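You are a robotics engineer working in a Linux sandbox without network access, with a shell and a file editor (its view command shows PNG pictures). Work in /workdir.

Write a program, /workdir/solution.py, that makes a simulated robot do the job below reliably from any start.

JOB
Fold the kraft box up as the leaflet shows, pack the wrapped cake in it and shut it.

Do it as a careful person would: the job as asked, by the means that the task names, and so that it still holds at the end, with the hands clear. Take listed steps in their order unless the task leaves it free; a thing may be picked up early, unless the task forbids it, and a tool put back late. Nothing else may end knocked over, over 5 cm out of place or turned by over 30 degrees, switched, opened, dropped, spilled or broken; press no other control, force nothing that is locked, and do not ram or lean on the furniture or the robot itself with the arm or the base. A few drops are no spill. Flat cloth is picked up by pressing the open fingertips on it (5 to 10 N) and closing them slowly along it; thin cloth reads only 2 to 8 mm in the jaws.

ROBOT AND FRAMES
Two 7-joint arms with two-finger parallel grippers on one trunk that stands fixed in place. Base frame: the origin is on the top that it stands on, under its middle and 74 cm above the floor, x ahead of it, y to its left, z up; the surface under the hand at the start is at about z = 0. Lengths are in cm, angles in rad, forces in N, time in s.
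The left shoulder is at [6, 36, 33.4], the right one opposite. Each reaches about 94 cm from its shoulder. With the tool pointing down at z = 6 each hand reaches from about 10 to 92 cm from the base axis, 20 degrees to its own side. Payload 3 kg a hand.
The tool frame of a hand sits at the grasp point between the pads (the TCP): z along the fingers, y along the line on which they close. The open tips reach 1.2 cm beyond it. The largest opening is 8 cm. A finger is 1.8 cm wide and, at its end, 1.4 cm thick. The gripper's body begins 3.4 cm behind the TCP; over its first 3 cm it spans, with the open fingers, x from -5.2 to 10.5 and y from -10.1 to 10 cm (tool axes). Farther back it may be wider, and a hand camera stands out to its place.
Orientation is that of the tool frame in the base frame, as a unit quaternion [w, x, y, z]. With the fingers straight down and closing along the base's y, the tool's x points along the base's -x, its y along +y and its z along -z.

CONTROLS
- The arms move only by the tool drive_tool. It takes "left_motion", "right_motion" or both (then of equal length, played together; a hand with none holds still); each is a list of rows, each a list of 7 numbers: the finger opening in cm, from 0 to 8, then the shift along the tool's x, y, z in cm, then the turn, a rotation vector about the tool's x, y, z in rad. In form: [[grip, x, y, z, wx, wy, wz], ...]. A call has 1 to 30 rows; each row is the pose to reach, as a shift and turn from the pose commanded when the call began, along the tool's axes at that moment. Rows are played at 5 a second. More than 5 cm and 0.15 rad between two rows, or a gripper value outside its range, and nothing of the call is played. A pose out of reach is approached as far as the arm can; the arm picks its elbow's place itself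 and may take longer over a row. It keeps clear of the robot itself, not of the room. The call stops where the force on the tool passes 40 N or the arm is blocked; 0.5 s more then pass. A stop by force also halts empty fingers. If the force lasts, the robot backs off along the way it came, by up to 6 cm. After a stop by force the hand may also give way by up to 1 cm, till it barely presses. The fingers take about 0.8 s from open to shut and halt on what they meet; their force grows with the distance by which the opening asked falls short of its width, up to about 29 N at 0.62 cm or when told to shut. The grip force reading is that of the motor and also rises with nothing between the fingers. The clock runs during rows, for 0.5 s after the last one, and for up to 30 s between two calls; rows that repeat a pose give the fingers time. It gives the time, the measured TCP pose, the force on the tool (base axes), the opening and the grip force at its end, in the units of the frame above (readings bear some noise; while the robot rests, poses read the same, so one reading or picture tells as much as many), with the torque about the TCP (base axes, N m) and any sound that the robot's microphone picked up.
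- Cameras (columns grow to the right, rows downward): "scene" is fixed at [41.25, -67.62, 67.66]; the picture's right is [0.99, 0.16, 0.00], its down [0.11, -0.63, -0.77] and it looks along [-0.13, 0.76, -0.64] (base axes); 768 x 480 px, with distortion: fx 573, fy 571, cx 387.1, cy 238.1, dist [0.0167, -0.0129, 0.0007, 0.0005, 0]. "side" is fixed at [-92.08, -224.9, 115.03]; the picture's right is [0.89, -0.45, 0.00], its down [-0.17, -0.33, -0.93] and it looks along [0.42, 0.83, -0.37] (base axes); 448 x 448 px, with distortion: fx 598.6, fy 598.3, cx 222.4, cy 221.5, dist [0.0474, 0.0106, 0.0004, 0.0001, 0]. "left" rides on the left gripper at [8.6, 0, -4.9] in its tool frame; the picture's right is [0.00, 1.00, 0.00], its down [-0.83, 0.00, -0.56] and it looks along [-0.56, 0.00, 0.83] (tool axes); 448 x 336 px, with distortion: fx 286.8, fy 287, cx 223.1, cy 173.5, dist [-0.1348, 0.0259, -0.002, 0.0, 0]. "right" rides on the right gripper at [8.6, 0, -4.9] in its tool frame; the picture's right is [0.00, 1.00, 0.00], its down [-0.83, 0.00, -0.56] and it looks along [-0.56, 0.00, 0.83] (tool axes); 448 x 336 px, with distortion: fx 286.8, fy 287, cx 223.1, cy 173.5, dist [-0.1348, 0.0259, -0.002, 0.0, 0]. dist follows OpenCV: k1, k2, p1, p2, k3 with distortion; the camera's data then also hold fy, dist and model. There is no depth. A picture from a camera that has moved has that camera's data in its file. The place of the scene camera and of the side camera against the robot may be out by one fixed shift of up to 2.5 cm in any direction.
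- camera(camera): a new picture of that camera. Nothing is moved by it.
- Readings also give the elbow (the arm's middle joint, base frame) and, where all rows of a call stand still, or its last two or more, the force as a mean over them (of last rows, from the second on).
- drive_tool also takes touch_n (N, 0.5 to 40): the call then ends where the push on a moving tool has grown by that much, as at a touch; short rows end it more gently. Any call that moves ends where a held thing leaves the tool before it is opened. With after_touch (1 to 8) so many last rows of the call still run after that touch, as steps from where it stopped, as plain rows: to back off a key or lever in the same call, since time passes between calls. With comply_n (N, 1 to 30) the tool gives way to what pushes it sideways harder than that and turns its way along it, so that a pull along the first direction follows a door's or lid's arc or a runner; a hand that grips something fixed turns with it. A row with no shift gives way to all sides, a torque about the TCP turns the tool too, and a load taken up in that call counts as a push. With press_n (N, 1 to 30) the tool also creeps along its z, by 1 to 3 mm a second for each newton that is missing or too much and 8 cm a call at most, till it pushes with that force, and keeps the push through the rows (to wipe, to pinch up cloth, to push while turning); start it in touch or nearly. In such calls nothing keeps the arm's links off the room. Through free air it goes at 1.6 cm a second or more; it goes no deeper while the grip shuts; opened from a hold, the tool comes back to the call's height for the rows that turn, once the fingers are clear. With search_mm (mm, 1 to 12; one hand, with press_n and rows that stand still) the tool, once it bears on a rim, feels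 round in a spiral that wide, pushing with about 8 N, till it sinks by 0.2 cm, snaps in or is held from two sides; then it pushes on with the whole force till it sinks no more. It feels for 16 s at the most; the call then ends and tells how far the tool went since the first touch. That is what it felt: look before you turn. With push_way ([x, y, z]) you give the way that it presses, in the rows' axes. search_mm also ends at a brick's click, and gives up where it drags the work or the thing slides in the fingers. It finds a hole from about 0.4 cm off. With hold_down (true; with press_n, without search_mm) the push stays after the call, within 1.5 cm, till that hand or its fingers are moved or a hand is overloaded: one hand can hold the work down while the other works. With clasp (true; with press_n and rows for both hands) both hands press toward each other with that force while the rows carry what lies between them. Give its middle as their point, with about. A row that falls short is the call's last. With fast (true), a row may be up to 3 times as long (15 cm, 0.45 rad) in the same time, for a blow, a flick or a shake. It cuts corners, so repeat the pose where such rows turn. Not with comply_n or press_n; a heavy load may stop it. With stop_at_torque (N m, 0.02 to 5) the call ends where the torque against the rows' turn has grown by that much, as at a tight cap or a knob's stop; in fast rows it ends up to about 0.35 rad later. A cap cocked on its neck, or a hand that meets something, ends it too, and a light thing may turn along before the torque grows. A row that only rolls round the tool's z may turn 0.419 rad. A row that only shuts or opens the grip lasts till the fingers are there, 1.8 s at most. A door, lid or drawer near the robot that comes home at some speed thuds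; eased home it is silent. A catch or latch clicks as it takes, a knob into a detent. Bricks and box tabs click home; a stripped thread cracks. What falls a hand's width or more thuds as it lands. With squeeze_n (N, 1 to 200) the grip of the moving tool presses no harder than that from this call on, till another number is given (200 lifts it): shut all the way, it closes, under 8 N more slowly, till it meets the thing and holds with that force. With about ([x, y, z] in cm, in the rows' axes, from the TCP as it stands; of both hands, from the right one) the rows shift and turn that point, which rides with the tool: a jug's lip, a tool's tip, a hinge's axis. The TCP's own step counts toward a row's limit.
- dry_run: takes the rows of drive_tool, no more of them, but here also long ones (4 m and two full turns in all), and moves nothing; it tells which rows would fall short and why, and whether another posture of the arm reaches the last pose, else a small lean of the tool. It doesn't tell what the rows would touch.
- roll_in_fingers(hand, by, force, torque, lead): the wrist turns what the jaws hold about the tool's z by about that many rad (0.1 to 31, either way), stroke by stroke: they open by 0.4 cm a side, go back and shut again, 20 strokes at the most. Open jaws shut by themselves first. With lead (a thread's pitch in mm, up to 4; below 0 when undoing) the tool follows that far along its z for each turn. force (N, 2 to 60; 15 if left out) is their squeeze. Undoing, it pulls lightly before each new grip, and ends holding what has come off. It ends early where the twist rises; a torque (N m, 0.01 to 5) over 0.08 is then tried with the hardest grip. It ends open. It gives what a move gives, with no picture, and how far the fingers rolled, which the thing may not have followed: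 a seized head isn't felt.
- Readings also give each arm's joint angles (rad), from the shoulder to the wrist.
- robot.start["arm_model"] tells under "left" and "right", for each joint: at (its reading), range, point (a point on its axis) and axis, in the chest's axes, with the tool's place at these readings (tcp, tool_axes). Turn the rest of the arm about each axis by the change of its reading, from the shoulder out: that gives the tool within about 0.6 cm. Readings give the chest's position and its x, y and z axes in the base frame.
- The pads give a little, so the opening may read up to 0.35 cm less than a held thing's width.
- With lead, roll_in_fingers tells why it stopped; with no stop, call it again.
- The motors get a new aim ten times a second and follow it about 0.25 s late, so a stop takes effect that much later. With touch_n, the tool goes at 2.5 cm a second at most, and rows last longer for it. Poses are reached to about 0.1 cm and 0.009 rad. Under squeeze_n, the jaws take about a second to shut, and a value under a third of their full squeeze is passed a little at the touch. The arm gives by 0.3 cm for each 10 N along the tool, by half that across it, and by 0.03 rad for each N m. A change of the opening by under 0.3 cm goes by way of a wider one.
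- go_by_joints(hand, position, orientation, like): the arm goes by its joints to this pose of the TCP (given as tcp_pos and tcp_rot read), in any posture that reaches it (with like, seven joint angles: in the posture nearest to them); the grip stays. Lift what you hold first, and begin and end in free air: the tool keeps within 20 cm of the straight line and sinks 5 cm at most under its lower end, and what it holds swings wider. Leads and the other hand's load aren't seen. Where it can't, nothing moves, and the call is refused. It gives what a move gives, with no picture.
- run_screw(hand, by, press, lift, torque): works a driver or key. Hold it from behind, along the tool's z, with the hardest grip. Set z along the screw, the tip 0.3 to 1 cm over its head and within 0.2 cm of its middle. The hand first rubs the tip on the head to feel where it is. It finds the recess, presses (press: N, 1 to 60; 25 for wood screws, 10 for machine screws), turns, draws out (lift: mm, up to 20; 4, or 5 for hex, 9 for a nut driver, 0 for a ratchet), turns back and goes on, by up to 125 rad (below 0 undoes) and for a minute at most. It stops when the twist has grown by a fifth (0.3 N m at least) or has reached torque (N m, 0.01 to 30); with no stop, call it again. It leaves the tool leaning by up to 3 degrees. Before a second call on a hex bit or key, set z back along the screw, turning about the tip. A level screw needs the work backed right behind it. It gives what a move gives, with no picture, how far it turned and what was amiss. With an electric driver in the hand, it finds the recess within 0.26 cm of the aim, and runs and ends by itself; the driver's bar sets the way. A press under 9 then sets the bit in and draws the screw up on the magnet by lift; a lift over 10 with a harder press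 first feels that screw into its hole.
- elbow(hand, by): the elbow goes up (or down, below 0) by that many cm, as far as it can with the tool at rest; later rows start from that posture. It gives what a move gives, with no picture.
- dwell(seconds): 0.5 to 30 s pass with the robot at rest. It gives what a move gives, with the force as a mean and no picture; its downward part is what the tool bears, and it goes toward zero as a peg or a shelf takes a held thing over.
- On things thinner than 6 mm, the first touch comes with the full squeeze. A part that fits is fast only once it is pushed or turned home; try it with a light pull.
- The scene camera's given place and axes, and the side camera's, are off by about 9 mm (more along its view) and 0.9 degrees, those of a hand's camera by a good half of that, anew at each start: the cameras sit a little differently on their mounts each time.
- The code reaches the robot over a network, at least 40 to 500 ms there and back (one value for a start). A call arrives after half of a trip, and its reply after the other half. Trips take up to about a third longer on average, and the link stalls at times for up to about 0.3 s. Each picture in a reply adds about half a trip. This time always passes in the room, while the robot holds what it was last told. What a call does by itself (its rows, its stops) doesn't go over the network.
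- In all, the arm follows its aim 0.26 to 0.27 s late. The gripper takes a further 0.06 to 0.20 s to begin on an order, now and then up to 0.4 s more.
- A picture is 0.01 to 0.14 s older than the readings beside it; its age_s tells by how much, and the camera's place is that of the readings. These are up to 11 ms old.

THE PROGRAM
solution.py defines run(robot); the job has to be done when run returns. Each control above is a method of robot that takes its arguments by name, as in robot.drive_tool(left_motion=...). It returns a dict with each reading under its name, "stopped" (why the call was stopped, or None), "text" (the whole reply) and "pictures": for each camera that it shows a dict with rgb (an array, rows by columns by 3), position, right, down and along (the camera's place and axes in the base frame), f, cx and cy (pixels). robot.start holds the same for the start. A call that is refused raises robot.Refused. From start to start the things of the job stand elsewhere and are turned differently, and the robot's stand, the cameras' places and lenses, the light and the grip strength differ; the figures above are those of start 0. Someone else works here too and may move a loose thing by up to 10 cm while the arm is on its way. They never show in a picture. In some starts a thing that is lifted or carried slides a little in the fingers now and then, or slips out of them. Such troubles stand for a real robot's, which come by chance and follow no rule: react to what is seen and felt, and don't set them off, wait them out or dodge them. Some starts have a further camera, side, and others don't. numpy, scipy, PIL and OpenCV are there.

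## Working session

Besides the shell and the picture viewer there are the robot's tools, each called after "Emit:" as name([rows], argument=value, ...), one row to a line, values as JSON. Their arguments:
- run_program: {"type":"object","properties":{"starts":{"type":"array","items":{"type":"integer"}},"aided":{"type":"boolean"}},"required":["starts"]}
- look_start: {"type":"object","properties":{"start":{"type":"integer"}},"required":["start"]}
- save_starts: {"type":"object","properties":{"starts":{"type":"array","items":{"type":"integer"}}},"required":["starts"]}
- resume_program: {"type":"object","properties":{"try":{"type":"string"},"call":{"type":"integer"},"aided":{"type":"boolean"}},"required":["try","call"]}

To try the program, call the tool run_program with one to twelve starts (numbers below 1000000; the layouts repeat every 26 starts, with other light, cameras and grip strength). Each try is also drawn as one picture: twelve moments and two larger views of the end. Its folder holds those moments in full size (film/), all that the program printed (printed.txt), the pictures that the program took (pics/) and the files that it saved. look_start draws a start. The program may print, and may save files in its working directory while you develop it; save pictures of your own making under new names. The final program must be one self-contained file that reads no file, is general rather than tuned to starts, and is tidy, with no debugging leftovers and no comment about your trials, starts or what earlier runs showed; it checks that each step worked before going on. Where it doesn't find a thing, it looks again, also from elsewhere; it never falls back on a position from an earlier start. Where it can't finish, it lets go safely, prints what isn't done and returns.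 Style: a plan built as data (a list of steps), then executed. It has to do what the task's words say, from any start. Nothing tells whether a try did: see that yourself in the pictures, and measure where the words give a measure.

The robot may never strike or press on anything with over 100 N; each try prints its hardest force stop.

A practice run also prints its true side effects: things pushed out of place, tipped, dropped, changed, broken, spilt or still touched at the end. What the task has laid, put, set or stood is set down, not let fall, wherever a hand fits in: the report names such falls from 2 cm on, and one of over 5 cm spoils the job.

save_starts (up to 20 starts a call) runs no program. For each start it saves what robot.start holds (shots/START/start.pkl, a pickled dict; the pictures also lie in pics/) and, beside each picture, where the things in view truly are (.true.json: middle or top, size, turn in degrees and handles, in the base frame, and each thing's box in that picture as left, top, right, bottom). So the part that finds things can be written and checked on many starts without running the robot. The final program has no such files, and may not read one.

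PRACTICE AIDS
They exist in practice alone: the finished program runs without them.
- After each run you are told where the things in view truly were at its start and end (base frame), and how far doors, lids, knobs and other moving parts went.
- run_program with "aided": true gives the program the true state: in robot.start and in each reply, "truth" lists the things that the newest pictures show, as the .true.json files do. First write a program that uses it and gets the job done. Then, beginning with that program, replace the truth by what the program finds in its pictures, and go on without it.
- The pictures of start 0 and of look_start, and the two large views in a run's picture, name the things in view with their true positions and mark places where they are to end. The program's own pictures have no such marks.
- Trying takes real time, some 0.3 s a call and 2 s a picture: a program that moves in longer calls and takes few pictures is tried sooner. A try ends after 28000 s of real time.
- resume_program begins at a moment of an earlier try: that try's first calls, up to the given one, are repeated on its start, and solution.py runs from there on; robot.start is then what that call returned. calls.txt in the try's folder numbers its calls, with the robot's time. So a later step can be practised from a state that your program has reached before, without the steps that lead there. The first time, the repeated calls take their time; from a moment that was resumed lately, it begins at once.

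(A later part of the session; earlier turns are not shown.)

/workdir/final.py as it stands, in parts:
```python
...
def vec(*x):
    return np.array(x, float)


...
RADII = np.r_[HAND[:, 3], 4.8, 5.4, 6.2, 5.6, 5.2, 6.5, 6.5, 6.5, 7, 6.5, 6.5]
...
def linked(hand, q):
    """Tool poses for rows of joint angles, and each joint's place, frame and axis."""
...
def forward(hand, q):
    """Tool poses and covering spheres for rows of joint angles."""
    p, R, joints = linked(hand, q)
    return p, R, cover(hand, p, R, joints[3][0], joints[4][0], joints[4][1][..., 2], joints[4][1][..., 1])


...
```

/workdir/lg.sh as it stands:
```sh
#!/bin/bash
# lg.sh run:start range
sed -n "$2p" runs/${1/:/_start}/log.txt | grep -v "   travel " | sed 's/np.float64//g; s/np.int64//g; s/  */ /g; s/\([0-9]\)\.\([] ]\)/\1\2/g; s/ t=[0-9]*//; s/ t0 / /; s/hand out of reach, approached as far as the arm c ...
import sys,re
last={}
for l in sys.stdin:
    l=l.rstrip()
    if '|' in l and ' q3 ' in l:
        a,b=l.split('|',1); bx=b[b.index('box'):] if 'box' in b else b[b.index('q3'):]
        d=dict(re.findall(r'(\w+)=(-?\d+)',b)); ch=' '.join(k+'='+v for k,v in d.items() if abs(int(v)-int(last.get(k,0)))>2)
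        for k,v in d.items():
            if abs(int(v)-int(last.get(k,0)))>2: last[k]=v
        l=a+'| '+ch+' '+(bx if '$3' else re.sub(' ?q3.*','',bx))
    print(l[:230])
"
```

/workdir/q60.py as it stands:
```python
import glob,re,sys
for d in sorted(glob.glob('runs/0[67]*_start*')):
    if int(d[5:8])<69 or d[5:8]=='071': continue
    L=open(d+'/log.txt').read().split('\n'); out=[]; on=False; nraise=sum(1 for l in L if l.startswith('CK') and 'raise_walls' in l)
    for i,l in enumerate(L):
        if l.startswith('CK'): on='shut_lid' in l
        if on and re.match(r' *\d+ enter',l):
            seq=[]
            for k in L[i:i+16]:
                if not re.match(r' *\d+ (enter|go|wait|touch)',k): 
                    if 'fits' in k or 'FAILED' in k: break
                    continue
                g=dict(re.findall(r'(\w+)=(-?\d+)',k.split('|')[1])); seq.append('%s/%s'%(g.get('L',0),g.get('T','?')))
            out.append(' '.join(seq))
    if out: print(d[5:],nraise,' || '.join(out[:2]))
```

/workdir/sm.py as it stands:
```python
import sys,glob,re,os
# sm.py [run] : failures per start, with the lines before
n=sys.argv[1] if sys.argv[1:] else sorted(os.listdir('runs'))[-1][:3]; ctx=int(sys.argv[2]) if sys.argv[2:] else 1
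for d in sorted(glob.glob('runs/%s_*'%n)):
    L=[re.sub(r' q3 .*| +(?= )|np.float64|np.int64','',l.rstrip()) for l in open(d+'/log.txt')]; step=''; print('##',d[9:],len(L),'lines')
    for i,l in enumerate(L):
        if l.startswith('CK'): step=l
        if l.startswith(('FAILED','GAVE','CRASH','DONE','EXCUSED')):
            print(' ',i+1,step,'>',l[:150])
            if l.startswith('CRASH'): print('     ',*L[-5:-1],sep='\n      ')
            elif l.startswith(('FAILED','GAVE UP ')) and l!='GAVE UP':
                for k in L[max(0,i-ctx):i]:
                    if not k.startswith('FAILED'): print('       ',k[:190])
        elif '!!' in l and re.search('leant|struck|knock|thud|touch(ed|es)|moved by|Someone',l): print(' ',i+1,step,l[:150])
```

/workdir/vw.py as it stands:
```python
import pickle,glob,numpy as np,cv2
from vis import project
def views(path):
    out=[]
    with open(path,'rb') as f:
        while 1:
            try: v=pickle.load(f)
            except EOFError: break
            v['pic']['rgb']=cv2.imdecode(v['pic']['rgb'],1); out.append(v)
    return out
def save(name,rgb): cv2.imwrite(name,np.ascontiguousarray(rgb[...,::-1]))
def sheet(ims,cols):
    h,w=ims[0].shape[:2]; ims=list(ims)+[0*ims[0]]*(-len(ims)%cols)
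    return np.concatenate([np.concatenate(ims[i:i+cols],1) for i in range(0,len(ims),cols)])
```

```bash
cd /workdir; python3 sm.py 075 1 | sed -E 's/CK ([0-9]+) ([a-z_]+) \{[^>]*\}/CK \1 \2/' | cut -c1-170 | head -190
```

```text
## start157 598 lines
  469 CK 578 shut_lid > FAILED a hand was stopped on its way
         ?? arms -0.0 14/10 | l body 17.6 #17 at [28. 22. 29.] q [ 0.8 -0.52 -0.02 2.89 0.04 0.72 -0.64] | r body 24.0 #10 at [32. 4. 29.] q [ 0.39 -0.09 0.48 2.6 1.04 0.
  504 CK 620 shut_lid > FAILED the fold has not taken
         fits find 4.25/0.47 0.38/0.16 0.80/0.15 3.52/0.20 *6.74/0.97 6.66/0.90 sd 0.27 err [-0.12 0.23 0.22]
  532 CK 664 shut_lid > FAILED the fold has not taken
         fits find 4.32/0.46 6.80/0.93 -0.22/0.14 3.37/0.20 *6.83/0.96 6.75/0.91 sd 0.26 err [-0.04 0.07 -0.54]
  558 CK 693 shut_lid > FAILED the fold has not taken
         fits find 2.46/0.52 3.74/0.93 -0.21/0.19 2.15/0.44 *3.77/0.95 3.69/0.88 sd 0.36 err [-0.05 -0. -0.18]
  584 CK 721 shut_lid > FAILED the fold has not taken
         fits find 2.59/0.67 3.92/0.95 -0.10/0.39 2.21/0.62 *3.92/0.95 3.92/0.95 sd 0.23 err [ 0.12 -0.02 -0.52]
  588 CK 747 shut_lid > FAILED there is no place with room for it
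        CK 747 shut_lid {'tuck': 42, 'front': 89, ('front ear', 1): 90, ('front ear', -1): 90, 'back': 90, 'lid': 43, ('back ear', 1): 90, ('back ear', -1): 90, ('outer',
  592 CK 749 shut_lid > FAILED there is no place with room for it
        CK 749 shut_lid {'tuck': 44, 'front': 90, ('front ear', 1): 90, ('front ear', -1): 90, 'back': 91, 'lid': 43, ('back ear', 1): 90, ('back ear', -1): 90, ('outer',
  596 CK 751 shut_lid > FAILED there is no place with room for it
        CK 751 shut_lid {'tuck': 44, 'front': 90, ('front ear', 1): 90, ('front ear', -1): 90, 'back': 90, 'lid': 43, ('back ear', 1): 90, ('back ear', -1): 90, ('outer',
  597 CK 751 shut_lid > GAVE UP
## start158 570 lines
  477 CK 584 shut_lid > FAILED a hand was stopped on its way
         ?? arms 0.2 2/14 | l body 20.7 #2 at [25. -3. 29.] q [ 0.45 -0.19 0.48 2.66 0.92 0.77 -0.51] | r body 13.5 #24 at [ 10. -14. 43.] q [ 1.02 -0.67 0.01 2.99 0.01 0
  522 CK 613 shut_lid > FAILED the fold has not taken
         fits find 2.90/0.60 1.17/0.25 0.91/0.25 2.27/0.39 *3.48/0.96 3.47/0.96 sd 0.30 err [-0.09 0.36 0.15] rbe-7
  548 CK 665 shut_lid > FAILED the fold has not taken
         fits find 2.00/0.69 3.19/0.96 -0.31/0.38 1.72/0.65 *3.20/0.97 3.19/0.96 sd 0.25 err [ 0. -0.06 0.32]
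  552 CK 689 shut_lid > FAILED there is no place with room for it
        CK 689 shut_lid {'front': 89, 'tuck': 44, ('front ear', 1): 90, ('front ear', -1): 90, 'back': 89, 'lid': 44, ('back ear', 1): 90, ('back ear', -1): 90, ('outer',
  556 CK 691 shut_lid > FAILED there is no place with room for it
        CK 691 shut_lid {'front': 90, 'tuck': 45, ('front ear', 1): 90, ('front ear', -1): 90, 'back': 88, 'lid': 44, ('back ear', 1): 90, ('back ear', -1): 90, ('outer',
  560 CK 693 shut_lid > FAILED there is no place with room for it
        CK 693 shut_lid {'front': 91, 'tuck': 44, ('front ear', 1): 90, ('front ear', -1): 90, 'back': 88, 'lid': 45, ('back ear', 1): 90, ('back ear', -1): 90, ('outer',
  564 CK 695 shut_lid > FAILED there is no place with room for it
        CK 695 shut_lid {'front': 91, 'tuck': 45, ('front ear', 1): 90, ('front ear', -1): 90, 'back': 88, 'lid': 45, ('back ear', 1): 90, ('back ear', -1): 90, ('outer',
  568 CK 697 shut_lid > FAILED there is no place with room for it
        CK 697 shut_lid {'front': 91, 'tuck': 45, ('front ear', 1): 90, ('front ear', -1): 90, 'back': 88, 'lid': 45, ('back ear', 1): 90, ('back ear', -1): 90, ('outer',
  569 CK 697 shut_lid > GAVE UP
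## start159 687 lines
  482 CK 563 shut_lid > FAILED a hand was stopped on its way
         ?? arms -0.3 2/14 | l body 25.1 #17 at [31. 10. 25.] q [ 0.47 -0.08 0.19 2.61 1.02 0.57 -0.35] | r body 24.2 #26 at [ 21. -13. 52.] q [ 0.72 -0.18 0.02 2.58 0.07
  523 CK 604 shut_lid > FAILED the fold has not taken
         fits find 3.14/0.66 1.82/0.33 1.65/0.28 2.57/0.39 *3.62/0.96 3.61/0.95 sd 0.28 err [ 0.01 0.21 -0.58] rw-6 lw-10 rbe-7
  549 CK 652 shut_lid > FAILED the fold has not taken
         fits find 2.35/0.52 3.65/0.83 -0.48/0.38 2.23/0.56 *3.65/0.83 3.03/0.62 sd 0.26 err [0.09 0.08 0.22]
  577 CK 674 shut_lid > FAILED the fold has not taken
         fits find 3.65/0.68 5.51/0.87 1.72/0.44 3.90/0.64 *5.51/0.87 5.50/0.87 sd 0.18 err [-0.06 0.08 -0.4 ]
  605 CK 698 shut_lid > FAILED the fold has not taken
         fits find 4.11/0.64 *6.37/0.86 -1.96/0.31 3.95/0.61 6.31/0.80 6.36/0.85 sd 0.18 err [-0.08 0.05 0.31]
  631 CK 722 shut_lid > FAILED the fold has not taken
         fits find 2.11/0.35 3.39/0.76 -0.15/0.25 2.56/0.40 3.42/0.78 3.37/0.75 1.94/0.33 *3.43/0.79 1.70/0.32 2.90/0.50 3.42/0.78 2.82/0.50 sd 0.43 err [ 0.06 -0.12 -0.3
  657 CK 745 shut_lid > FAILED the fold has not taken
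         fits find 2.15/0.35 3.44/0.83 -0.23/0.25 2.61/0.42 *3.46/0.85 3.36/0.77 sd 0.42 err [ 0.02 -0.14 -0.39]
  685 CK 768 shut_lid > FAILED the fold has not taken
         fits find 4.26/0.69 *6.59/0.95 -2.56/0.35 3.65/0.65 6.59/0.95 6.59/0.95 sd 0.15 err [0.05 0.11 0.35]
  686 CK 768 shut_lid > GAVE UP
## start161 489 lines
  459 CK 527 shut_lid > FAILED the fold has not taken
         fits find 2.88/0.68 -0.15/0.39 -0.22/0.40 2.19/0.53 *3.76/0.98 3.76/0.98 sd 0.17 err [ 0.1 -0.2 -0.34] lfe-6 F-6
  463 CK 586 shut_lid > FAILED there is no place with room for it
        CK 586 shut_lid {'front': 83, 'tuck': 47, ('front ear', 1): 90, ('front ear', -1): 90, 'back': 87, 'lid': 44, ('back ear', -1): 90, ('back ear', 1): 90, ('outer',
  467 CK 588 shut_lid > FAILED there is no place with room for it
        CK 588 shut_lid {'front': 90, 'tuck': 48, ('front ear', 1): 90, ('front ear', -1): 90, 'back': 88, 'lid': 43, ('back ear', -1): 90, ('back ear', 1): 90, ('outer',
  471 CK 590 shut_lid > FAILED there is no place with room for it
        CK 590 shut_lid {'front': 90, 'tuck': 48, ('front ear', 1): 90, ('front ear', -1): 90, 'back': 88, 'lid': 43, ('back ear', -1): 90, ('back ear', 1): 90, ('outer',
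  475 CK 592 shut_lid > FAILED there is no place with room for it
        CK 592 shut_lid {'front': 90, 'tuck': 48, ('front ear', 1): 90, ('front ear', -1): 90, 'back': 88, 'lid': 43, ('back ear', -1): 90, ('back ear', 1): 90, ('outer',
  479 CK 594 shut_lid > FAILED there is no place with room for it
        CK 594 shut_lid {'front': 90, 'tuck': 48, ('front ear', 1): 90, ('front ear', -1): 90, 'back': 88, 'lid': 43, ('back ear', -1): 90, ('back ear', 1): 90, ('outer',
  483 CK 596 shut_lid > FAILED there is no place with room for it
        CK 596 shut_lid {'front': 90, 'tuck': 48, ('front ear', 1): 90, ('front ear', -1): 90, 'back': 88, 'lid': 43, ('back ear', -1): 90, ('back ear', 1): 90, ('outer',
  487 CK 598 shut_lid > FAILED there is no place with room for it
        CK 598 shut_lid {'front': 90, 'tuck': 48, ('front ear', 1): 90, ('front ear', -1): 90, 'back': 88, 'lid': 43, ('back ear', -1): 90, ('back ear', 1): 90, ('outer',
  488 CK 598 shut_lid > GAVE UP
## start162 13 lines
  10   !! the right forearm leant on something, up to 164 N
  12  > GAVE UP an arm was stopped on its way
         !! stopped (right hand): the arm was blocked (forearm on something outside); the commanded pose is now the measured one
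## start164 471 lines
  168 CK 227 turn_ear > FAILED the box is not as it was seen
         BENT {('back ear', -1): -45} 0.17 0.49
  469 CK 582 shut_lid > DONE
## start165 561 lines
  45 CK 51 lift_flap > FAILED a hand was stopped on its way
         ?? arms 4.5 24/18 | l body 15.1 #24 at [35. 24. 22.] q [ 0.14 0.38 0. 2.69 -0.03 0.07 -2.43] | r body 4.6 #11 at [21. 24. 10.] q [ 1.54 0.72 -0.39 2.1 -0.78 0.04
  466 CK 536 fold_wing > FAILED the robot refuses the way for an arm
         refused go_by_joints it found no way there; nothing moved
  522 CK 614 shut_lid > FAILED a hand was stopped on its way
         ?? arms -0.9 14/10 | l body 26.6 #26 at [25. 9. 53.] q [ 0.07 -0.06 0.65 2.36 0. 1.07 -0.34] | r body 25.6 #23 at [ 34. -17. 37.] q [ 2.04 -0.43 -1.42 2.64 0.14 
  559 CK 658 shut_lid > DONE
## start166 615 lines
  542 CK 636 shut_lid > FAILED the robot refuses the way for an arm
         refused go_by_joints it found no way there; nothing moved
  571 CK 683 shut_lid > FAILED a hand was stopped on its way
         ?? arms -1.6 2/2 | l body 22.6 #17 at [32. 16. 27.] q [ 2.11 -0.59 -1.37 2.55 -0.26 1.03 -0.44] | r body 7.8 #25 at [ 8. 2. 49.] q [ 0.36 -0.01 0.95 2.31 -0.13 1
  613 CK 722 shut_lid > DONE
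## start169 617 lines
  288 CK 339 roll_side > FAILED there is no clear way for an arm
        346 go r [ 4.4 19.2 16.7] F [ 1. -1. 0.] g=0.17 | B=84 lbe=90 li=92 lw=-7 lo=90 lt=87 L=-65 rbe=77 rfe=81 rw=-4 rt=1 T=55 box [-0.1 0. 0.1] t1 t=748
  364 CK 401 lower_cake > FAILED there is no clear way for an arm
        430 cake r [ 56.5 -42.2 4.2] F [-1. -1. 0.] g=5.59 | B=85 lbe=90 lfe=90 li=92 lw=-6 lo=90 lt=87 L=-86 rw=-4 T=54 box [ 0.1 0.1 -0. ] t0 t=929
  498 CK 577 shut_lid > FAILED the fold has not taken
         fits find 4.75/0.48 0.36/0.19 -0.21/0.20 3.54/0.27 *6.38/0.97 6.32/0.92 sd 0.30 err [0.05 0.29 0.45]
  523 CK 630 shut_lid > FAILED the fold has not taken
         fits find 5.04/0.57 8.01/0.98 -0.38/0.18 4.92/0.46 *8.02/0.98 8.01/0.97 sd 0.13 err [0.08 0.13 0.46]
  546 CK 652 shut_lid > FAILED the fold has not taken
         fits find 2.78/0.69 *4.28/0.97 -1.13/0.41 2.46/0.64 4.28/0.97 4.28/0.96 sd 0.22 err [ 0.02 0.1 -0.2 ]
  569 CK 672 shut_lid > FAILED the fold has not taken
         fits find 2.78/0.68 4.26/0.96 -1.11/0.41 2.50/0.65 4.26/0.95 *4.27/0.96 sd 0.23 err [0.01 0.14 0.43]
  592 CK 692 shut_lid > FAILED the fold has not taken
         fits find 2.79/0.68 4.25/0.96 -0.92/0.42 2.59/0.64 *4.25/0.96 4.24/0.95 sd 0.23 err [0.03 0.13 0.3 ]
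  615 CK 712 shut_lid > FAILED the fold has not taken
         fits find 2.81/0.69 4.26/0.96 -0.96/0.39 2.63/0.67 *4.27/0.97 4.27/0.97 sd 0.23 err [ 0.09 0.05 -0.29]
  616 CK 712 shut_lid > GAVE UP
## start171 579 lines
  477 CK 597 shut_lid > FAILED the cake has slid in the box
         lies 7.4 3.9
  532 CK 653 shut_lid > FAILED the fold has not taken
         fits find 3.60/0.66 -0.35/0.34 -0.33/0.32 2.25/0.42 *5.20/0.98 5.20/0.97 sd 0.16 err [-0.03 -0.21 -0.51]
  557 CK 680 shut_lid > FAILED the fold has not taken
         fits find 4.36/0.65 6.73/0.97 0.95/0.29 4.25/0.56 6.73/0.97 *6.73/0.97 sd 0.13 err [-0.01 0.06 -0.27] rw-8
  561 CK 704 shut_lid > FAILED there is no place with room for it
        CK 704 shut_lid {'front': 89, 'tuck': 44, ('front ear', 1): 90, ('front ear', -1): 90, 'back': 90, 'lid': 42, ('back ear', -1): 90, ('back ear', 1): 90, ('outer',
  565 CK 706 shut_lid > FAILED there is no place with room for it
        CK 706 shut_lid {'front': 89, 'tuck': 40, ('front ear', 1): 90, ('front ear', -1): 90, 'back': 88, 'lid': 46, ('back ear', -1): 90, ('back ear', 1): 90, ('outer',
  569 CK 708 shut_lid > FAILED there is no place with room for it
        CK 708 shut_lid {'front': 89, 'tuck': 40, ('front ear', 1): 90, ('front ear', -1): 90, 'back': 87, 'lid': 47, ('back ear', -1): 90, ('back ear', 1): 90, ('outer',
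  573 CK 710 shut_lid > FAILED there is no place with room for it
        CK 710 shut_lid {'front': 89, 'tuck': 39, ('front ear', 1): 90, ('front ear', -1): 90, 'back': 87, 'lid': 47, ('back ear', -1): 90, ('back ear', 1): 90, ('outer',
  577 CK 712 shut_lid > FAILED there is no place with room for it
        CK 712 shut_lid {'front': 89, 'tuck': 39, ('front ear', 1): 90, ('front ear', -1): 90, 'back': 87, 'lid': 47, ('back ear', -1): 90, ('back ear', 1): 90, ('outer',
  578 CK 712 shut_lid > GAVE UP
## start174 683 lines
  209 CK 255 turn_ear > FAILED a hand was stopped on its way
         ?? arms 6.5 2/3 | l body 11.5 #17 at [29. 26. 14.] q [ 0.21 -0.14 0.39 2.88 1.21 0.64 -1.68] | r body 11.0 #24 at [14. -6. 30.] q [ 1.03 0.09 0.01 2.78 0.08 0.3 
  239 CK 295 turn_ear > FAILED the ear is not between the fingers
        319 feel r [10.9 3. 5.7] F [ 0. 1. -1.] g=4.99 | B=74 F=86 lbe=76 lw=-9 L=-72 rfe=81 rw=-1 T=65 box [-0. 0.6 -1.2] t0 t=659
  266 CK 331 turn_ear > FAILED the box is not as it was seen
         BENT {('back ear', 1): -5} 0.05 0.10
  482 CK 559 lower_cake > FAILED a hand was stopped on its way
         ?? arms 39.5 32/25 | l body 19.7 #30 at [-12. 28. 60.] q [-0.44 -0.89 0. 2.75 0. 1.28 -0.43] | r body 13.4 #23 at [ 26. -18. 26.] q [ 0.74 0.16 -0.02 2.85 0.04 0
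  610 CK 726 shut_lid > FAILED a hand was stopped on its way
         ?? arms 0.0 2/14 | l body 19.9 #17 at [20. 8. 25.] q [ 0.47 -0.26 0.5 2.77 1.21 0.59 -0.41] | r body 14.8 #24 at [ 12. -13. 43.] q [ 0.96 -0.6 -0.01 2.95 0.04 0.
  651 CK 772 shut_lid > FAILED the fold has not taken
         fits find 4.39/0.56 1.89/0.32 -0.33/0.26 4.17/0.42 *6.77/0.97 6.77/0.97 sd 0.15 err [ 0.06 0.22 -0.02]
  677 CK 820 shut_lid > FAILED the fold has not taken
         fits find 2.22/0.41 3.73/0.94 -1.12/0.17 1.93/0.35 *3.76/0.97 3.71/0.92 sd 0.42 err [0.05 0.06 0.08]
  681 CK 844 shut_lid > FAILED there is no place with room for it
        CK 844 shut_lid {'tuck': 43, 'front': 89, ('front ear', 1): 90, ('front ear', -1): 90, 'back': 89, 'lid': 44, ('back ear', -1): 90, ('back ear', 1): 90, ('outer',
  682 CK 844 shut_lid > GAVE UP
## start175 558 lines
  482 CK 590 shut_lid > FAILED the fold has not taken
         fits find 3.77/0.71 -0.29/0.37 0.21/0.38 2.60/0.54 *5.36/0.97 5.35/0.97 sd 0.15 err [ 0.08 -0.17 0.23]
  510 CK 628 shut_lid > FAILED the fold has not taken
         fits find 4.46/0.66 *6.97/0.98 0.77/0.28 4.34/0.56 6.97/0.98 6.96/0.97 sd 0.13 err [ 0.1 -0.05 0.19]
  536 CK 655 shut_lid > FAILED the fold has not taken
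         fits find 2.30/0.73 3.30/0.96 -0.91/0.44 1.74/0.64 *3.30/0.96 3.30/0.96 sd 0.23 err [ 0.22 -0.24 -0.42]
  540 CK 681 shut_lid > FAILED there is no place with room for it
        CK 681 shut_lid {'front': 87, 'tuck': 38, ('front ear', 1): 90, ('front ear', -1): 90, 'back': 91, 'lid': 42, ('back ear', 1): 90, ('back ear', -1): 90, ('outer',
  544 CK 683 shut_lid > FAILED there is no place with room for it
        CK 683 shut_lid {'front': 87, 'tuck': 37, ('front ear', 1): 90, ('front ear', -1): 90, 'back': 90, 'lid': 43, ('back ear', 1): 90, ('back ear', -1): 90, ('outer',
  548 CK 685 shut_lid > FAILED there is no place with room for it
        CK 685 shut_lid {'front': 88, 'tuck': 37, ('front ear', 1): 90, ('front ear', -1): 90, 'back': 90, 'lid': 43, ('back ear', 1): 90, ('back ear', -1): 90, ('outer',
  552 CK 687 shut_lid > FAILED there is no place with room for it
        CK 687 shut_lid {'front': 88, 'tuck': 38, ('front ear', 1): 90, ('front ear', -1): 90, 'back': 90, 'lid': 43, ('back ear', 1): 90, ('back ear', -1): 90, ('outer',
  556 CK 689 shut_lid > FAILED there is no place with room for it
        CK 689 shut_lid {'front': 87, 'tuck': 39, ('front ear', 1): 90, ('front ear', -1): 90, 'back': 90, 'lid': 43, ('back ear', 1): 90, ('back ear', -1): 90, ('outer',
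  557 CK 689 shut_lid > GAVE UP
```

```bash
cd /workdir; for s in 161 169 175 164; do n=$(grep -n "CK .* shut_lid" runs/075_start$s/log.txt | head -1 | cut -d: -f1); echo "## $s"; ./lg.sh 075:$s $n,$((n+38)) | grep -v "fits\|tray\|CK\|take\|slid" | cut -c1-130 | head -24; done; python3 q60.py | tail -26 | cut -c1-150
```

```text
## 161
== right (1,) spare 2.0 [(('right', ('tuck', 1, 25, 1)), array([ 22., -22., -135])), (('right', ('front', -1, 30, 1)), array([ 22.
 mend 12.9 bow 2.7 [ 0.96 -0.22 -0.88 0.01 0.49 -0.05 -0.38]
 room here 2.0
 cake 0.92 [ 0.09 0 -0.45]
 lies 6.4 3.4
565 enter r [ 0.2 32.4 13.7] F [-0 -0 0] g=8.00 | L=-85 rw=92 T=54 box [-0 0.2 -0.5]
566 go r [ 0.1 28.2 8.4] F [ 0 0 -1] g=8.00 |  box [-0 0.2 -0.5]
570 go r [ 0.1 3.7 18.7] F [ 0 -1 1] g=8.00 | L=16 T=76 box [-0 0.2 0.5]
571 feel r [ 0 -0.9 13.6] F [-1 -1 -0] g=6.04 | L=52 T=92 box [-0.1 -1.5 0.5]
572 wait r [ 0 -0.9 13.6] F [-0 -1 1] g=6.02 |  box [-0.1 -1.5 0.5]
573 feel r [ 0 -2.5 11.2] F [-0 -1 0] g=6.06 | L=67 T=89 box [-0.1 -1.5 0.5]
574 feel r [-0 -2.2 10.5] F [ 0 -0 0] g=5.94 | L=73 T=83 box [-0.1 -1.5 0.5]
575 feel r [ 0 -5.1 9.6] F [-1 -1 2] g=7.98 | L=87 T=56 box [-0.1 -1.5 0.5]
 ?? arms 30.2 32/21 | l body 19.9 #30 at [-12 28 60] q [-0.43 -0.89 -0 2.75 -0 1.28 -0.43] | r body 6.4 #24 at [ 7 -9 30] q [-0.11
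576 touch r [-0.1 -5.7 9 ] F [-1 -1 2] g=7.98 | L=90 T=36 box [-0.1 -1.5 0.5]
577 wait r [-0.1 -5.6 8.9] F [-0 -1 3] g=7.97 | T=33 box [-0.1 -1.5 0.5]
578 go r [ 0.1 -6.1 17.5] F [-0 -1 -0] g=7.98 | L=44 T=47 box [-0.1 -1.5 0.5]
## 169
== left (-1,) spare 3.0 [(('right', ('tuck', 1, 25, 1)), array([ 27., 10., -115])), (('right', ('front', 0, 0, 1)), array([ 27., 1
 mend 2.1 bow 0.1 [ 0.2 -0.01 -0.17 -0 0.17 0.01 -0.12]
 room here 3.1
 cake 0.71 [0.16 0.07 0.52]
 lies 6.4 3.1
611 enter l [-0.1 32.5 13.7] F [0 1 0] g=7.94 | lw=93 rw=93 T=54 box [0.1 0.3 0.4]
612 go l [ 0 28.1 8.3] F [-0 -1 -0] g=7.94 |  box [0.1 0.3 0.4]
616 go l [ 0 3.7 18.7] F [-1 1 1] g=7.96 | L=18 T=74 box [0.1 0.3 0.4]
617 feel l [-0 -1 13.8] F [ 0 -1 0] g=6.07 | L=52 T=94 box [ 0.1 -0.9 -0.6]
618 wait l [-0.1 -1 13.8] F [-1 0 -0] g=6.07 |  box [ 0.1 -0.9 -0.6]
619 feel l [-0 -2.5 11.3] F [-0 -2 0] g=6.05 | L=67 box [ 0.1 -1.1 -0.6]
620 feel l [-0.1 -2.3 10.7] F [ 0 -1 1] g=5.95 | L=73 T=86 box [ 0.1 -1.1 -0.6]
621 feel l [-0 -5.1 9.8] F [ 0 -0 2] g=8.00 | L=87 T=54 box [ 0.1 -1.1 -0.6]
 ?? arms 33.6 21/32 | l body 11.5 #2 at [18 0 15] q [-0.23 0.05 1.24 2.88 -0.23 0.26 0.46] | r body 19.9 #30 at [-11 -28 60] q [-0
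622 touch l [ 0 -5.7 9 ] F [ 1 -1 4] g=7.97 | L=90 T=37 box [ 0 -1 -0.6]
623 wait l [ 0 -5.7 8.9] F [ 1 -0 3] g=7.96 |  box [ 0.1 -1.1 -0.6]
624 go l [-0.1 -6 17.5] F [0 0 1] g=7.99 | L=45 T=46 box [ 0 -1 -0.6]
## 175
== right (1,) spare 2.8 [(('right', ('tuck', 1, 25, 1)), array([ 26., -7., 234]))]
 cake 0.13 [ 0.56 51.37 69.87]
 room here 3.0
 cake 0.79 [-0.15 -0.04 1.1 ]
 lies 6.4 3.2
609 enter r [ 0 32.7 13.7] F [ 1 -1 0] g=7.99 | B=86 lbe=90 li=93 lw=93 lo=90 lt=86 L=-83 rbe=90 ri=91 rw=94 ro=90 rt=88 T=54 box 
610 go r [-0 28.1 8.3] F [ 0 -0 1] g=7.99 |  box [-0 0 0.1]
614 go r [-0 3.7 18.7] F [-0 -1 2] g=7.99 | L=18 T=70 box [-0 0 0.1]
615 feel r [-0.1 -0.8 13.7] F [-1 -1 1] g=6.04 | F=86 lfe=90 L=52 rfe=90 T=88 box [ 0 -1.9 0.1]
616 wait r [-0.1 -0.8 13.7] F [-0 -1 0] g=6.04 |  box [ 0 -1.9 0.1]
617 feel r [-0.1 -2.4 11.3] F [ 0 -2 0] g=6.03 | L=66 T=85 box [ 0 -1.9 0.1]
618 feel r [-0.1 -2.2 10.6] F [ 1 -1 1] g=5.95 | L=73 T=73 box [-0.1 -2.2 -0.9]
619 feel r [ 0 -5.2 9.6] F [0 0 1] g=7.99 | L=87 T=49 box [-0.1 -2.1 -0.9]
 ?? arms 31.2 32/21 | l body 19.8 #30 at [-12 28 60] q [-0.43 -0.89 -0 2.75 -0 1.28 -0.44] | r body 9.8 #10 at [16 1 15] q [ 0 0.0
620 touch r [-0 -5.7 9 ] F [ 0 -0 4] g=7.99 | T=24 box [-0 -2 0.1]
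621 wait r [-0 -5.7 8.9] F [1 1 4] g=7.99 |  box [-0 -2 0.1]
622 go r [ 0.1 -6.2 17.5] F [ 1 0 -0] g=7.99 | L=44 T=41 box [-0 -2 0.1]
== right (1,) spare 1.6 []
## 164
== left (-1,) spare 1.6 [(('left', ('tuck', -1, 25, 1)), array([ 23., 6., 311]))]
 room here 0.6
== left (-1,) spare 3.3 [(('right', ('front', 0, 0, 1)), array([ 23., 5., 292]))]
 room here 3.2
 cake 0.78 [ 0.06 0.14 -0.54]
 lies 6.7 3.4
616 enter l [-0.1 32.5 13.7] F [-0 0 -0] g=8.00 | lw=92 rbe=90 T=56 box [-0.2 0.3 0.1]
617 go l [ 0 28.3 8.4] F [-1 0 0] g=8.00 |  box [-0.2 0.3 0.1]
621 go l [ 0.1 3.6 18.7] F [ 0 -1 1] g=8.00 | L=16 T=78 box [-0.2 0.3 0.1]
622 feel l [ 0.2 -1 13.7] F [ 1 -2 0] g=6.07 | L=46 T=109 box [-0.2 0.3 0.1]
623 wait l [ 0.2 -1 13.7] F [ 0 -1 -0] g=6.07 |  box [-0.2 0.3 0.1]
624 feel l [ 0 -2.5 11.2] F [-0 -0 1] g=6.07 | L=61 box [-0.2 0.3 0.1]
625 feel l [ 0.1 -2.3 10.6] F [-0 -1 0] g=5.95 | L=69 T=104 box [-0.3 0 0.1]
626 feel l [ 0.1 -5.2 9.7] F [-0 -1 2] g=8.00 | L=87 T=91 box [-0.2 0.7 -0.9]
 ?? arms 29.3 21/32 | l body 5.0 #2 at [10 1 14] q [ 0.28 0.06 0.9 2.88 -0.21 0.23 0.2 ] | r body 19.8 #30 at [-12 -28 60] q [-0.4
627 touch l [ 0.1 -6.1 8.3] F [-1 0 2] g=8.00 | L=97 T=82 box [-0.2 0.7 -0.9]
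628 wait l [ 0.1 -6.1 8.4] F [1 0 1] g=8.00 |  box [-0.2 0.7 -0.9]
629 go l [-0.1 -6.3 17.5] F [-0 1 0] g=8.00 |  box [-0.2 0.7 -0.9]
DONE
070_start103 1 -85/56 -85/56 21/71 47/109 47/109 62/109 71/99 88/90 97/82 97/82 97/82
070_start80 1 -85/56 -85/56 21/69 46/110 46/110 61/111 71/105 87/91 97/83 97/83 97/83
070_start85 1 -83/56 -83/56 21/69 46/108 46/108 62/109 71/99 88/90 98/82 98/82 98/82
070_start90 1 -86/55 -86/55 19/68 46/111 46/111 59/112 68/102 86/93 95/85 95/85 95/85
070_start92 1 -84/55 -84/55 19/72 45/114 45/114 59/114 67/110 84/93 97/82 97/82 97/82
070_start95 1 -84/54 -84/54 15/77 42/118 42/118 59/115 66/113 86/92 96/83 96/83 96/83
072_start104 1 -85/55 -85/55 17/73 43/115 43/115 58/115 65/115 83/94 96/83 96/83 96/83
072_start108 1 -82/55 -82/55 22/66 46/108 46/108 62/108 69/107 85/92 97/83 97/83 97/83
072_start115 1 -83/56 -83/56 18/73 44/112 44/112 60/112 67/111 85/92 96/83 96/83 96/83
072_start120 1 -84/55 -84/55 22/66 47/106 47/106 62/108 69/101 85/93 97/82 97/82 97/82
072_start126 1 -82/55 -82/55 22/67 46/111 46/110 61/110 68/108 85/92 97/82 97/82 97/82
072_start78 1 -84/55 -84/55 20/71 45/112 45/112 60/112 67/108 83/94 96/83 96/83 96/83
072_start80 1 -84/55 -84/55 20/69 46/113 46/113 60/114 67/115 86/93 94/86 94/86 94/86
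072_start85 1 -84/56 -84/56 20/72 46/110 46/109 62/111 69/107 87/91 97/82 97/82 97/82
072_start94 1 -82/54 -82/54 21/65 45/108 44/108 61/107 67/102 84/93 97/82 97/82 97/82
073_start130 1 -88/54 -88/54 18/68 44/111 44/112 59/111 67/108 84/94 95/84 95/84 95/84
073_start132 2 -86/59 -86/59 -26/143 -60/? -61/? -61/? -61/? -61/? -61/? -61/? 0/? || -62/73 -62/73 -28/141 -58/? -59/? -59/? -59/? -59/? -59/? -59/? 
073_start134 1 -83/54 -83/54 23/64 48/109 48/109 62/109 63/109 57/91 56/95 56/94 34/64 || 13/64 13/64 16/65 41/115 41/115 54/114 57/114 57/92 57/93 57
073_start137 1 -84/54 -84/54 21/69 46/110 46/110 61/110 68/106 86/91 97/82 97/82 97/82
073_start141 1 -85/55 -85/55 18/71 43/113 43/113 59/112 67/110 84/94 95/84 95/84 95/84
073_start142 1 -87/56 -87/56 19/70 45/111 44/111 60/111 67/108 85/93 95/85 95/85 95/85
073_start146 1 -85/55 -85/55 20/69 43/110 43/109 60/110 68/104 85/93 96/83 96/83 96/83
073_start147 1 -84/55 -84/55 21/65 46/106 46/106 60/110 69/102 85/92 97/82 97/82 97/82
073_start150 1 -85/55 -85/55 18/70 43/111 43/111 58/111 66/105 84/94 95/84 95/84 95/84
073_start152 1 -84/55 -84/55 21/70 46/109 46/109 61/110 71/107 87/91 96/84 96/84 96/84
073_start155 1 -83/54 -83/54 23/67 48/110 48/110 63/109 72/100 89/90 97/82 97/82 97/82Traceback (most recent call last):
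  File "/workdir/q60.py", line 4, in <module>
    L=open(d+'/log.txt').read().split('\n'); out=[]; on=False; nraise=sum(1 for l in L if l.startswith('CK') and 'raise_walls' in l)
      ~~~~^^^^^^^^^^^^^^
FileNotFoundError: [Errno 2] No such file or directory: 'runs/074_start24/log.txt'
```

```bash
cd /workdir; cat runs/075_start162/log.txt | cut -c1-260; cut -c1-220 runs/075_start162/calls.txt | tail -12
```

```text
   travel left 0 [[26.7, 3.1, 149.2, 31.7, 33.4, 12.0], [19.8, 7.3, 143.5, 34.7, 24.7, 12.0]] 
   travel right 1 [[29.3, 3.8, 139.2, 30.6, 24.6, 12.0], [19.8, 7.3, 143.5, 34.7, 40.8, 12.0]] 
   travel left 1 [[19.8, 7.2, 143.5, 34.7, 40.8, 12.0], [26.8, 2.9, 148.0, 37.8, 48.2, 12.0]] 
   travel left 2 [[27.3, 2.9, 148.1, 37.7, 48.8, 12.0], [19.3, 3.4, 150.6, 48.9, 40.7, 12.0]] 
   travel left 3 [[19.8, 3.5, 150.7, 48.9, 41.2, 12.0], [24.2, 2.4, 142.7, 39.8, 34.3, 12.0]] 
   travel left 1 [[24.3, 2.3, 142.8, 39.9, 34.3, 12.0], [13.4, 5.8, 145.6, 46.5, 16.9, 12.0]] 
   travel left 1 [[13.3, 5.8, 145.6, 46.5, 16.9, 12.0], [19.8, 7.3, 143.5, 34.7, 40.9, 12.0]] 
   travel right 1 [[19.9, 7.3, 143.5, 34.7, 40.9, 12.0], [26.8, 2.9, 148.0, 37.8, 48.2, 12.0]] 
   travel right 2 [[27.1, 2.9, 148.1, 37.8, 48.5, 12.0], [19.3, 3.4, 150.6, 48.9, 40.6, 12.0]] 
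   !! the right forearm leant on something, up to 164 N
   !! stopped (right hand): the arm was blocked (forearm on something outside); the commanded pose is now the measured one
GAVE UP an arm was stopped on its way
  ALL  cpu 2 t 47 calls 27
16 26.4 s go_by_joints
17 26.5 s camera
18 28.9 s go_by_joints
19 30.9 s go_by_joints
20 30.9 s camera
21 33.0 s go_by_joints
22 36.4 s go_by_joints
23 39.0 s go_by_joints
24 40.3 s go_by_joints
25 40.3 s camera
26 42.3 s go_by_joints
27 47.4 s go_by_joints
```

View /workdir/runs/075_start162/film.png

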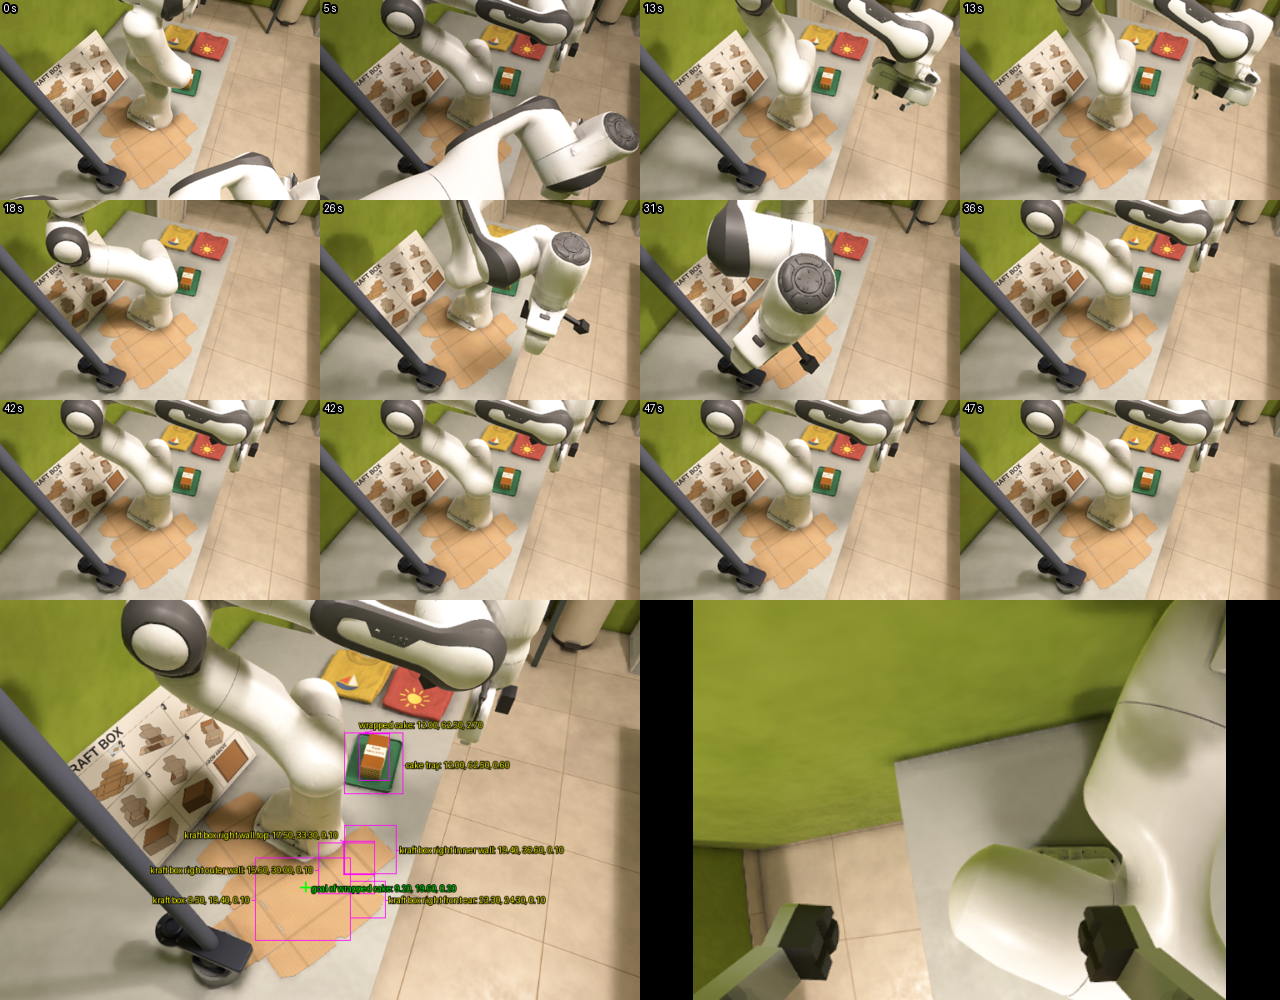

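```bash
cd /workdir; cat > solution.py <<'E'
def run(robot):
    print({k: v for k, v in robot.start.items() if k.startswith('right_')})
E
```

```text
(no output)
```

Emit:
resume_program(try="075_start162", call=26)

```text
start 162: the program ran to its end; ended at 41 s after 0 calls; force stops 0; side effects: none; picture: runs/076_start162/film.png
truly, at the start (base frame, cm): kraft box middle [9.5, 19.4, 0.1], turned 60.0 degrees; wrapped cake middle [12.0, 62.5, 2.7], turned -174.0 degrees; kraft box inside top [9.2, 19.6, 0.2], turned 60.0 degrees; cake tray middle [12.0, 62.5, 0.6], turned -174.0 degrees; red t-shirt middle [16.0, 94.3, 1.1]; yellow t-shirt middle [-5.0, 94.3, 1.1]
truly, at the end (base frame, cm): kraft box middle [9.5, 19.4, 0.1], turned 60.0 degrees; wrapped cake middle [12.0, 62.5, 2.7], turned -174.0 degrees; kraft box inside top [9.2, 19.6, 0.2], turned 60.0 degrees; kraft box right inner wall middle [19.4, 36.6, 0.1], turned to 0.0 degrees (shut 90.0, open 0.0); kraft box right wall top middle [17.5, 33.3, 0.1], turned to 0.0 degrees (shut 90.0, open 0.0); kraft box right outer wall middle [15.6, 30.0, 0.1], turned to 0.0 degrees (shut 90.0, open 0.0); cake tray middle [12.0, 62.5, 0.6], turned -174.0 degrees; kraft box right front ear middle [23.3, 24.3, 0.1], turned to -0.0 degrees (shut 90.0, open 0.0)
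truly, parts that move: kraft box right inner wall turns from 90 (shut) to 0 (open) degrees: 0 at the start, 0 to 0 on the way, 0 at the end; kraft box right wall top turns from 90 (shut) to 0 (open) degrees: 0 at the start, 0 to 0 on the way, 0 at the end; kraft box right outer wall turns from 90 (shut) to 0 (open) degrees: 0 at the start, 0 to 0 on the way, 0 at the end; kraft box right front ear turns from 90 (shut) to 0 (open) degrees: -0 at the start, -0 to -0 on the way, -0 at the end; kraft box front wall turns from 90 (shut) to 0 (open) degrees: 0 at the start, 0 to 0 on the way, 0 at the end; kraft box left front ear turns from 90 (shut) to 0 (open) degrees: -0 at the start, -0 to -0 on the way, -0 at the end; kraft box left outer wall turns from 90 (shut) to 0 (open) degrees: -0 at the start, -0 to -0 on the way, -0 at the end; kraft box left wall top turns from 90 (shut) to 0 (open) degrees: 0 at the start, 0 to 0 on the way, 0 at the end
{'right_tcp_pos': [16.21, -43.65, 36.92], 'right_tcp_rot': [-0.243, -0.642, 0.716, 0.13], 'right_contact_force': [-0.6, 0.9, 0.2], 'right_torque': [0.01, -0.02, 0.03], 'right_gripper_width': 7.99, 'right_grip_force': 0.1, 'right_joint angles': [-0.131, -1.14, -0.047, 2.803, -0.264, 1.993, -1.646], 'right_elbow': [-19.12, -33.13, 54.33]}
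```

Emit:
resume_program(try="075_start162", call=27)

```text
start 162: the program ran to its end; ended at 45 s after 0 calls; force stops 0; side effects: none; picture: runs/077_start162/film.png
truly, at the start (base frame, cm): kraft box middle [9.5, 19.4, 0.1], turned 60.0 degrees; wrapped cake middle [12.0, 62.5, 2.7], turned -174.0 degrees; kraft box inside top [9.2, 19.6, 0.2], turned 60.0 degrees; cake tray middle [12.0, 62.5, 0.6], turned -174.0 degrees; red t-shirt middle [16.0, 94.3, 1.1]; yellow t-shirt middle [-5.0, 94.3, 1.1]
truly, at the end (base frame, cm): kraft box middle [9.5, 19.4, 0.1], turned 60.0 degrees; wrapped cake middle [12.0, 62.5, 2.7], turned -174.0 degrees; kraft box inside top [9.2, 19.6, 0.2], turned 60.0 degrees; kraft box right inner wall middle [19.4, 36.6, 0.1], turned to 0.0 degrees (shut 90.0, open 0.0); kraft box right wall top middle [17.5, 33.3, 0.1], turned to 0.0 degrees (shut 90.0, open 0.0); kraft box right outer wall middle [15.6, 30.0, 0.1], turned to 0.0 degrees (shut 90.0, open 0.0); cake tray middle [12.0, 62.5, 0.6], turned -174.0 degrees; kraft box right front ear middle [23.3, 24.3, 0.1], turned to -0.0 degrees (shut 90.0, open 0.0)
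truly, parts that move: kraft box right inner wall turns from 90 (shut) to 0 (open) degrees: 0 at the start, 0 to 0 on the way, 0 at the end; kraft box right wall top turns from 90 (shut) to 0 (open) degrees: 0 at the start, 0 to 0 on the way, 0 at the end; kraft box right outer wall turns from 90 (shut) to 0 (open) degrees: 0 at the start, 0 to 0 on the way, 0 at the end; kraft box right front ear turns from 90 (shut) to 0 (open) degrees: -0 at the start, -0 to -0 on the way, -0 at the end
{'right_tcp_pos': [13.67, -41.7, 55.63], 'right_tcp_rot': [-0.244, -0.576, 0.728, -0.281], 'right_contact_force': [-0.6, 0.9, 0.1], 'right_torque': [0.01, -0.01, 0.03], 'right_gripper_width': 7.99, 'right_grip_force': 0.1, 'right_joint angles': [0.979, -1.237, 0.052, 2.405, -0.606, 2.566, -0.775], 'right_elbow': [-9.52, -58.33, 51.73]}
```

```bash
cd /workdir; cat > q68.py <<'E'
from vb import *
hand='right'
a=vec(-0.131, -1.14, -0.047, 2.803, -0.264, 1.993, -1.646); b=vec(0.979, -1.237, 0.052, 2.405, -0.606, 2.566, -0.775)
for q in (a,b):
    p,R,S=forward(hand,q[None]); y=S[0,:,1]-RADII; i=y.argmin(); print(p,i,y[i],S[0,i],linked(hand,q[None])[2][3][0]); print(np.c_[S[0],RADII,y][-11:])
V=list(views('runs/075_start162/views.pkl'))
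for v in V: print(v['n'],v['hand'],v['last'][v['hand']+'_joint angles'],v['last'][v['hand']+'_tcp_pos'])
E
python3 q68.py; grep -h "^room" runs/07[0235]*/log.txt | sed -E "s/\{.*//" | sort | uniq -c | sort -k3 | head -60
```

```text
[[ 16.25 -43.65  36.94]] 17 -54.43774534115252 [ 19.07 -52.34  44.3 ] [[-19.11 -33.08  54.08]]
[[ 23.16 -40.08  56.62   4.8  -44.88]
 [ 19.42 -39.13  58.74   5.4  -44.53]
 [ 20.4  -31.39  57.     6.2  -37.59]
 [ 14.43 -31.    57.66   5.6  -36.6 ]
 [  8.46 -30.61  58.32   5.2  -35.81]
 [ -2.25 -35.93  60.78   6.5  -42.43]
 [ -7.87 -34.98  58.55   6.5  -41.48]
 [-13.49 -34.03  56.31   6.5  -40.53]
 [-19.11 -33.08  54.08   7.   -40.08]
 [-10.74 -34.06  47.19   6.5  -40.56]
 [ -2.37 -35.03  40.29   6.5  -41.53]]
[[ 13.68 -41.7   55.65]] 30 -65.29908385070306 [ -9.51 -58.3   51.54] [[ -9.51 -58.3   51.54]]
[[ 10.7  -29.09  72.39   4.8  -33.89]
 [  7.01 -30.75  74.14   5.4  -36.15]
 [  2.64 -25.79  69.63   6.2  -31.99]
 [  0.01 -30.8   67.56   5.6  -36.4 ]
 [ -2.62 -35.81  65.5    5.2  -41.01]
 [ -3.64 -47.97  65.53   6.5  -54.47]
 [ -5.59 -51.41  60.87   6.5  -57.91]
 [ -7.55 -54.86  56.2    6.5  -61.36]
 [ -9.51 -58.3   51.54   7.   -65.3 ]
 [ -4.34 -50.87  45.49   6.5  -57.37]
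 [  0.83 -43.43  39.45   6.5  -49.93]]
8 left [-0.251, -0.483, -0.068, 2.416, 0.33, 1.276, -1.815] [44.95, 42.88, 39.1]
12 left [-0.353, -1.068, -0.012, 2.37, -0.592, 1.88, -1.58] [18.46, 54.26, 56.49]
17 left [0.665, -0.641, -0.002, 2.468, 0.0, 1.318, -2.478] [34.07, 14.01, 41.14]
20 left [1.159, -0.468, 0.016, 2.149, 0.264, 1.7, -2.32] [14.63, 0.65, 47.76]
25 right [-0.264, -0.485, -0.056, 2.417, 0.332, 1.276, -1.813] [44.92, -42.85, 39.09]
      1 room [ -41. -102.] [ 85. 108.] [-41.  36.] 
      2 room [ -42. -105.] [ 85. 102.] [-42.  31.] 
      1 room [ -42. -105.] [ 85. 108.] [-42.  31.] 
      1 room [ -42. -106.] [ 85. 103.] [-42.  31.] 
      1 room [ -43. -105.] [ 85. 101.] [-43.  31.] 
      1 room [ -43. -106.] [ 85. 102.] [-43.  31.] 
      1 room [ -43. -106.] [ 85. 105.] [-43.  31.] 
      1 room [ -43. -106.] [85. 72.] [-43.  31.] 
      1 room [ -44. -105.] [ 85. 102.] [-44.  31.] 
      3 room [ -44. -106.] [ 85. 108.] [-44.  31.] 
      1 room [ -46. -104.] [85. 74.] [-46.  31.] 
      2 room [ -47. -105.] [ 85. 108.] [-47.  31.] 
      1 room [ -47. -105.] [85. 73.] [-47.  31.] 
      1 room [ -49. -106.] [ 85. 108.] [-49.  31.] 
      1 room [ -51. -107.] [ 85. 105.] [-51.  26.] 
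      1 room [ -52. -103.] [ 85. 106.] [-52.  26.] 
      1 room [ -52. -105.] [ 85. 108.] [-52.  26.] 
      1 room [ -52. -107.] [ 85. 108.] [-52.  26.] 
      1 room [ -85. -108.] [ 65. 106.] [-10.  65.] 
      1 room [ -85. -108.] [ 70. 101.] [-5. 70.] 
      3 room [ -85. -108.] [ 71. 100.] [-5. 71.] 
      1 room [ -85. -108.] [ 73. 101.] [-5. 73.] 
      2 room [ -85. -108.] [72. 71.] [-5. 72.] 
      1 room [-38. -71.] [ 85. 108.] [-38.  35.] 
      1 room [-39. -61.] [ 85. 108.] [-39.  35.] 
      1 room [-40. -61.] [ 85. 108.] [-40.  36.] 
      2 room [-40. -71.] [ 85. 108.] [-40.  36.] 
      2 room [-43. -66.] [ 85. 108.] [-43.  31.] 
      1 room [-43. -76.] [ 85. 108.] [-43.  31.] 
      1 room [-45. -66.] [ 85. 108.] [-45.  31.] 
      2 room [-46. -66.] [ 85. 108.] [-46.  31.] 
      1 room [-85. -77.] [ 70. 101.] [-5. 70.] 
      1 room [-85. -78.] [ 73. 100.] [-5. 73.] 
      1 room [-85. -79.] [ 70. 101.] [-5. 70.] 
      1 room [-85. -79.] [ 70. 102.] [-5. 70.] 
      1 room [-85. -79.] [71. 99.] [-5. 71.] 
      1 room [-85. -80.] [66. 99.] [-5. 66.] 
```

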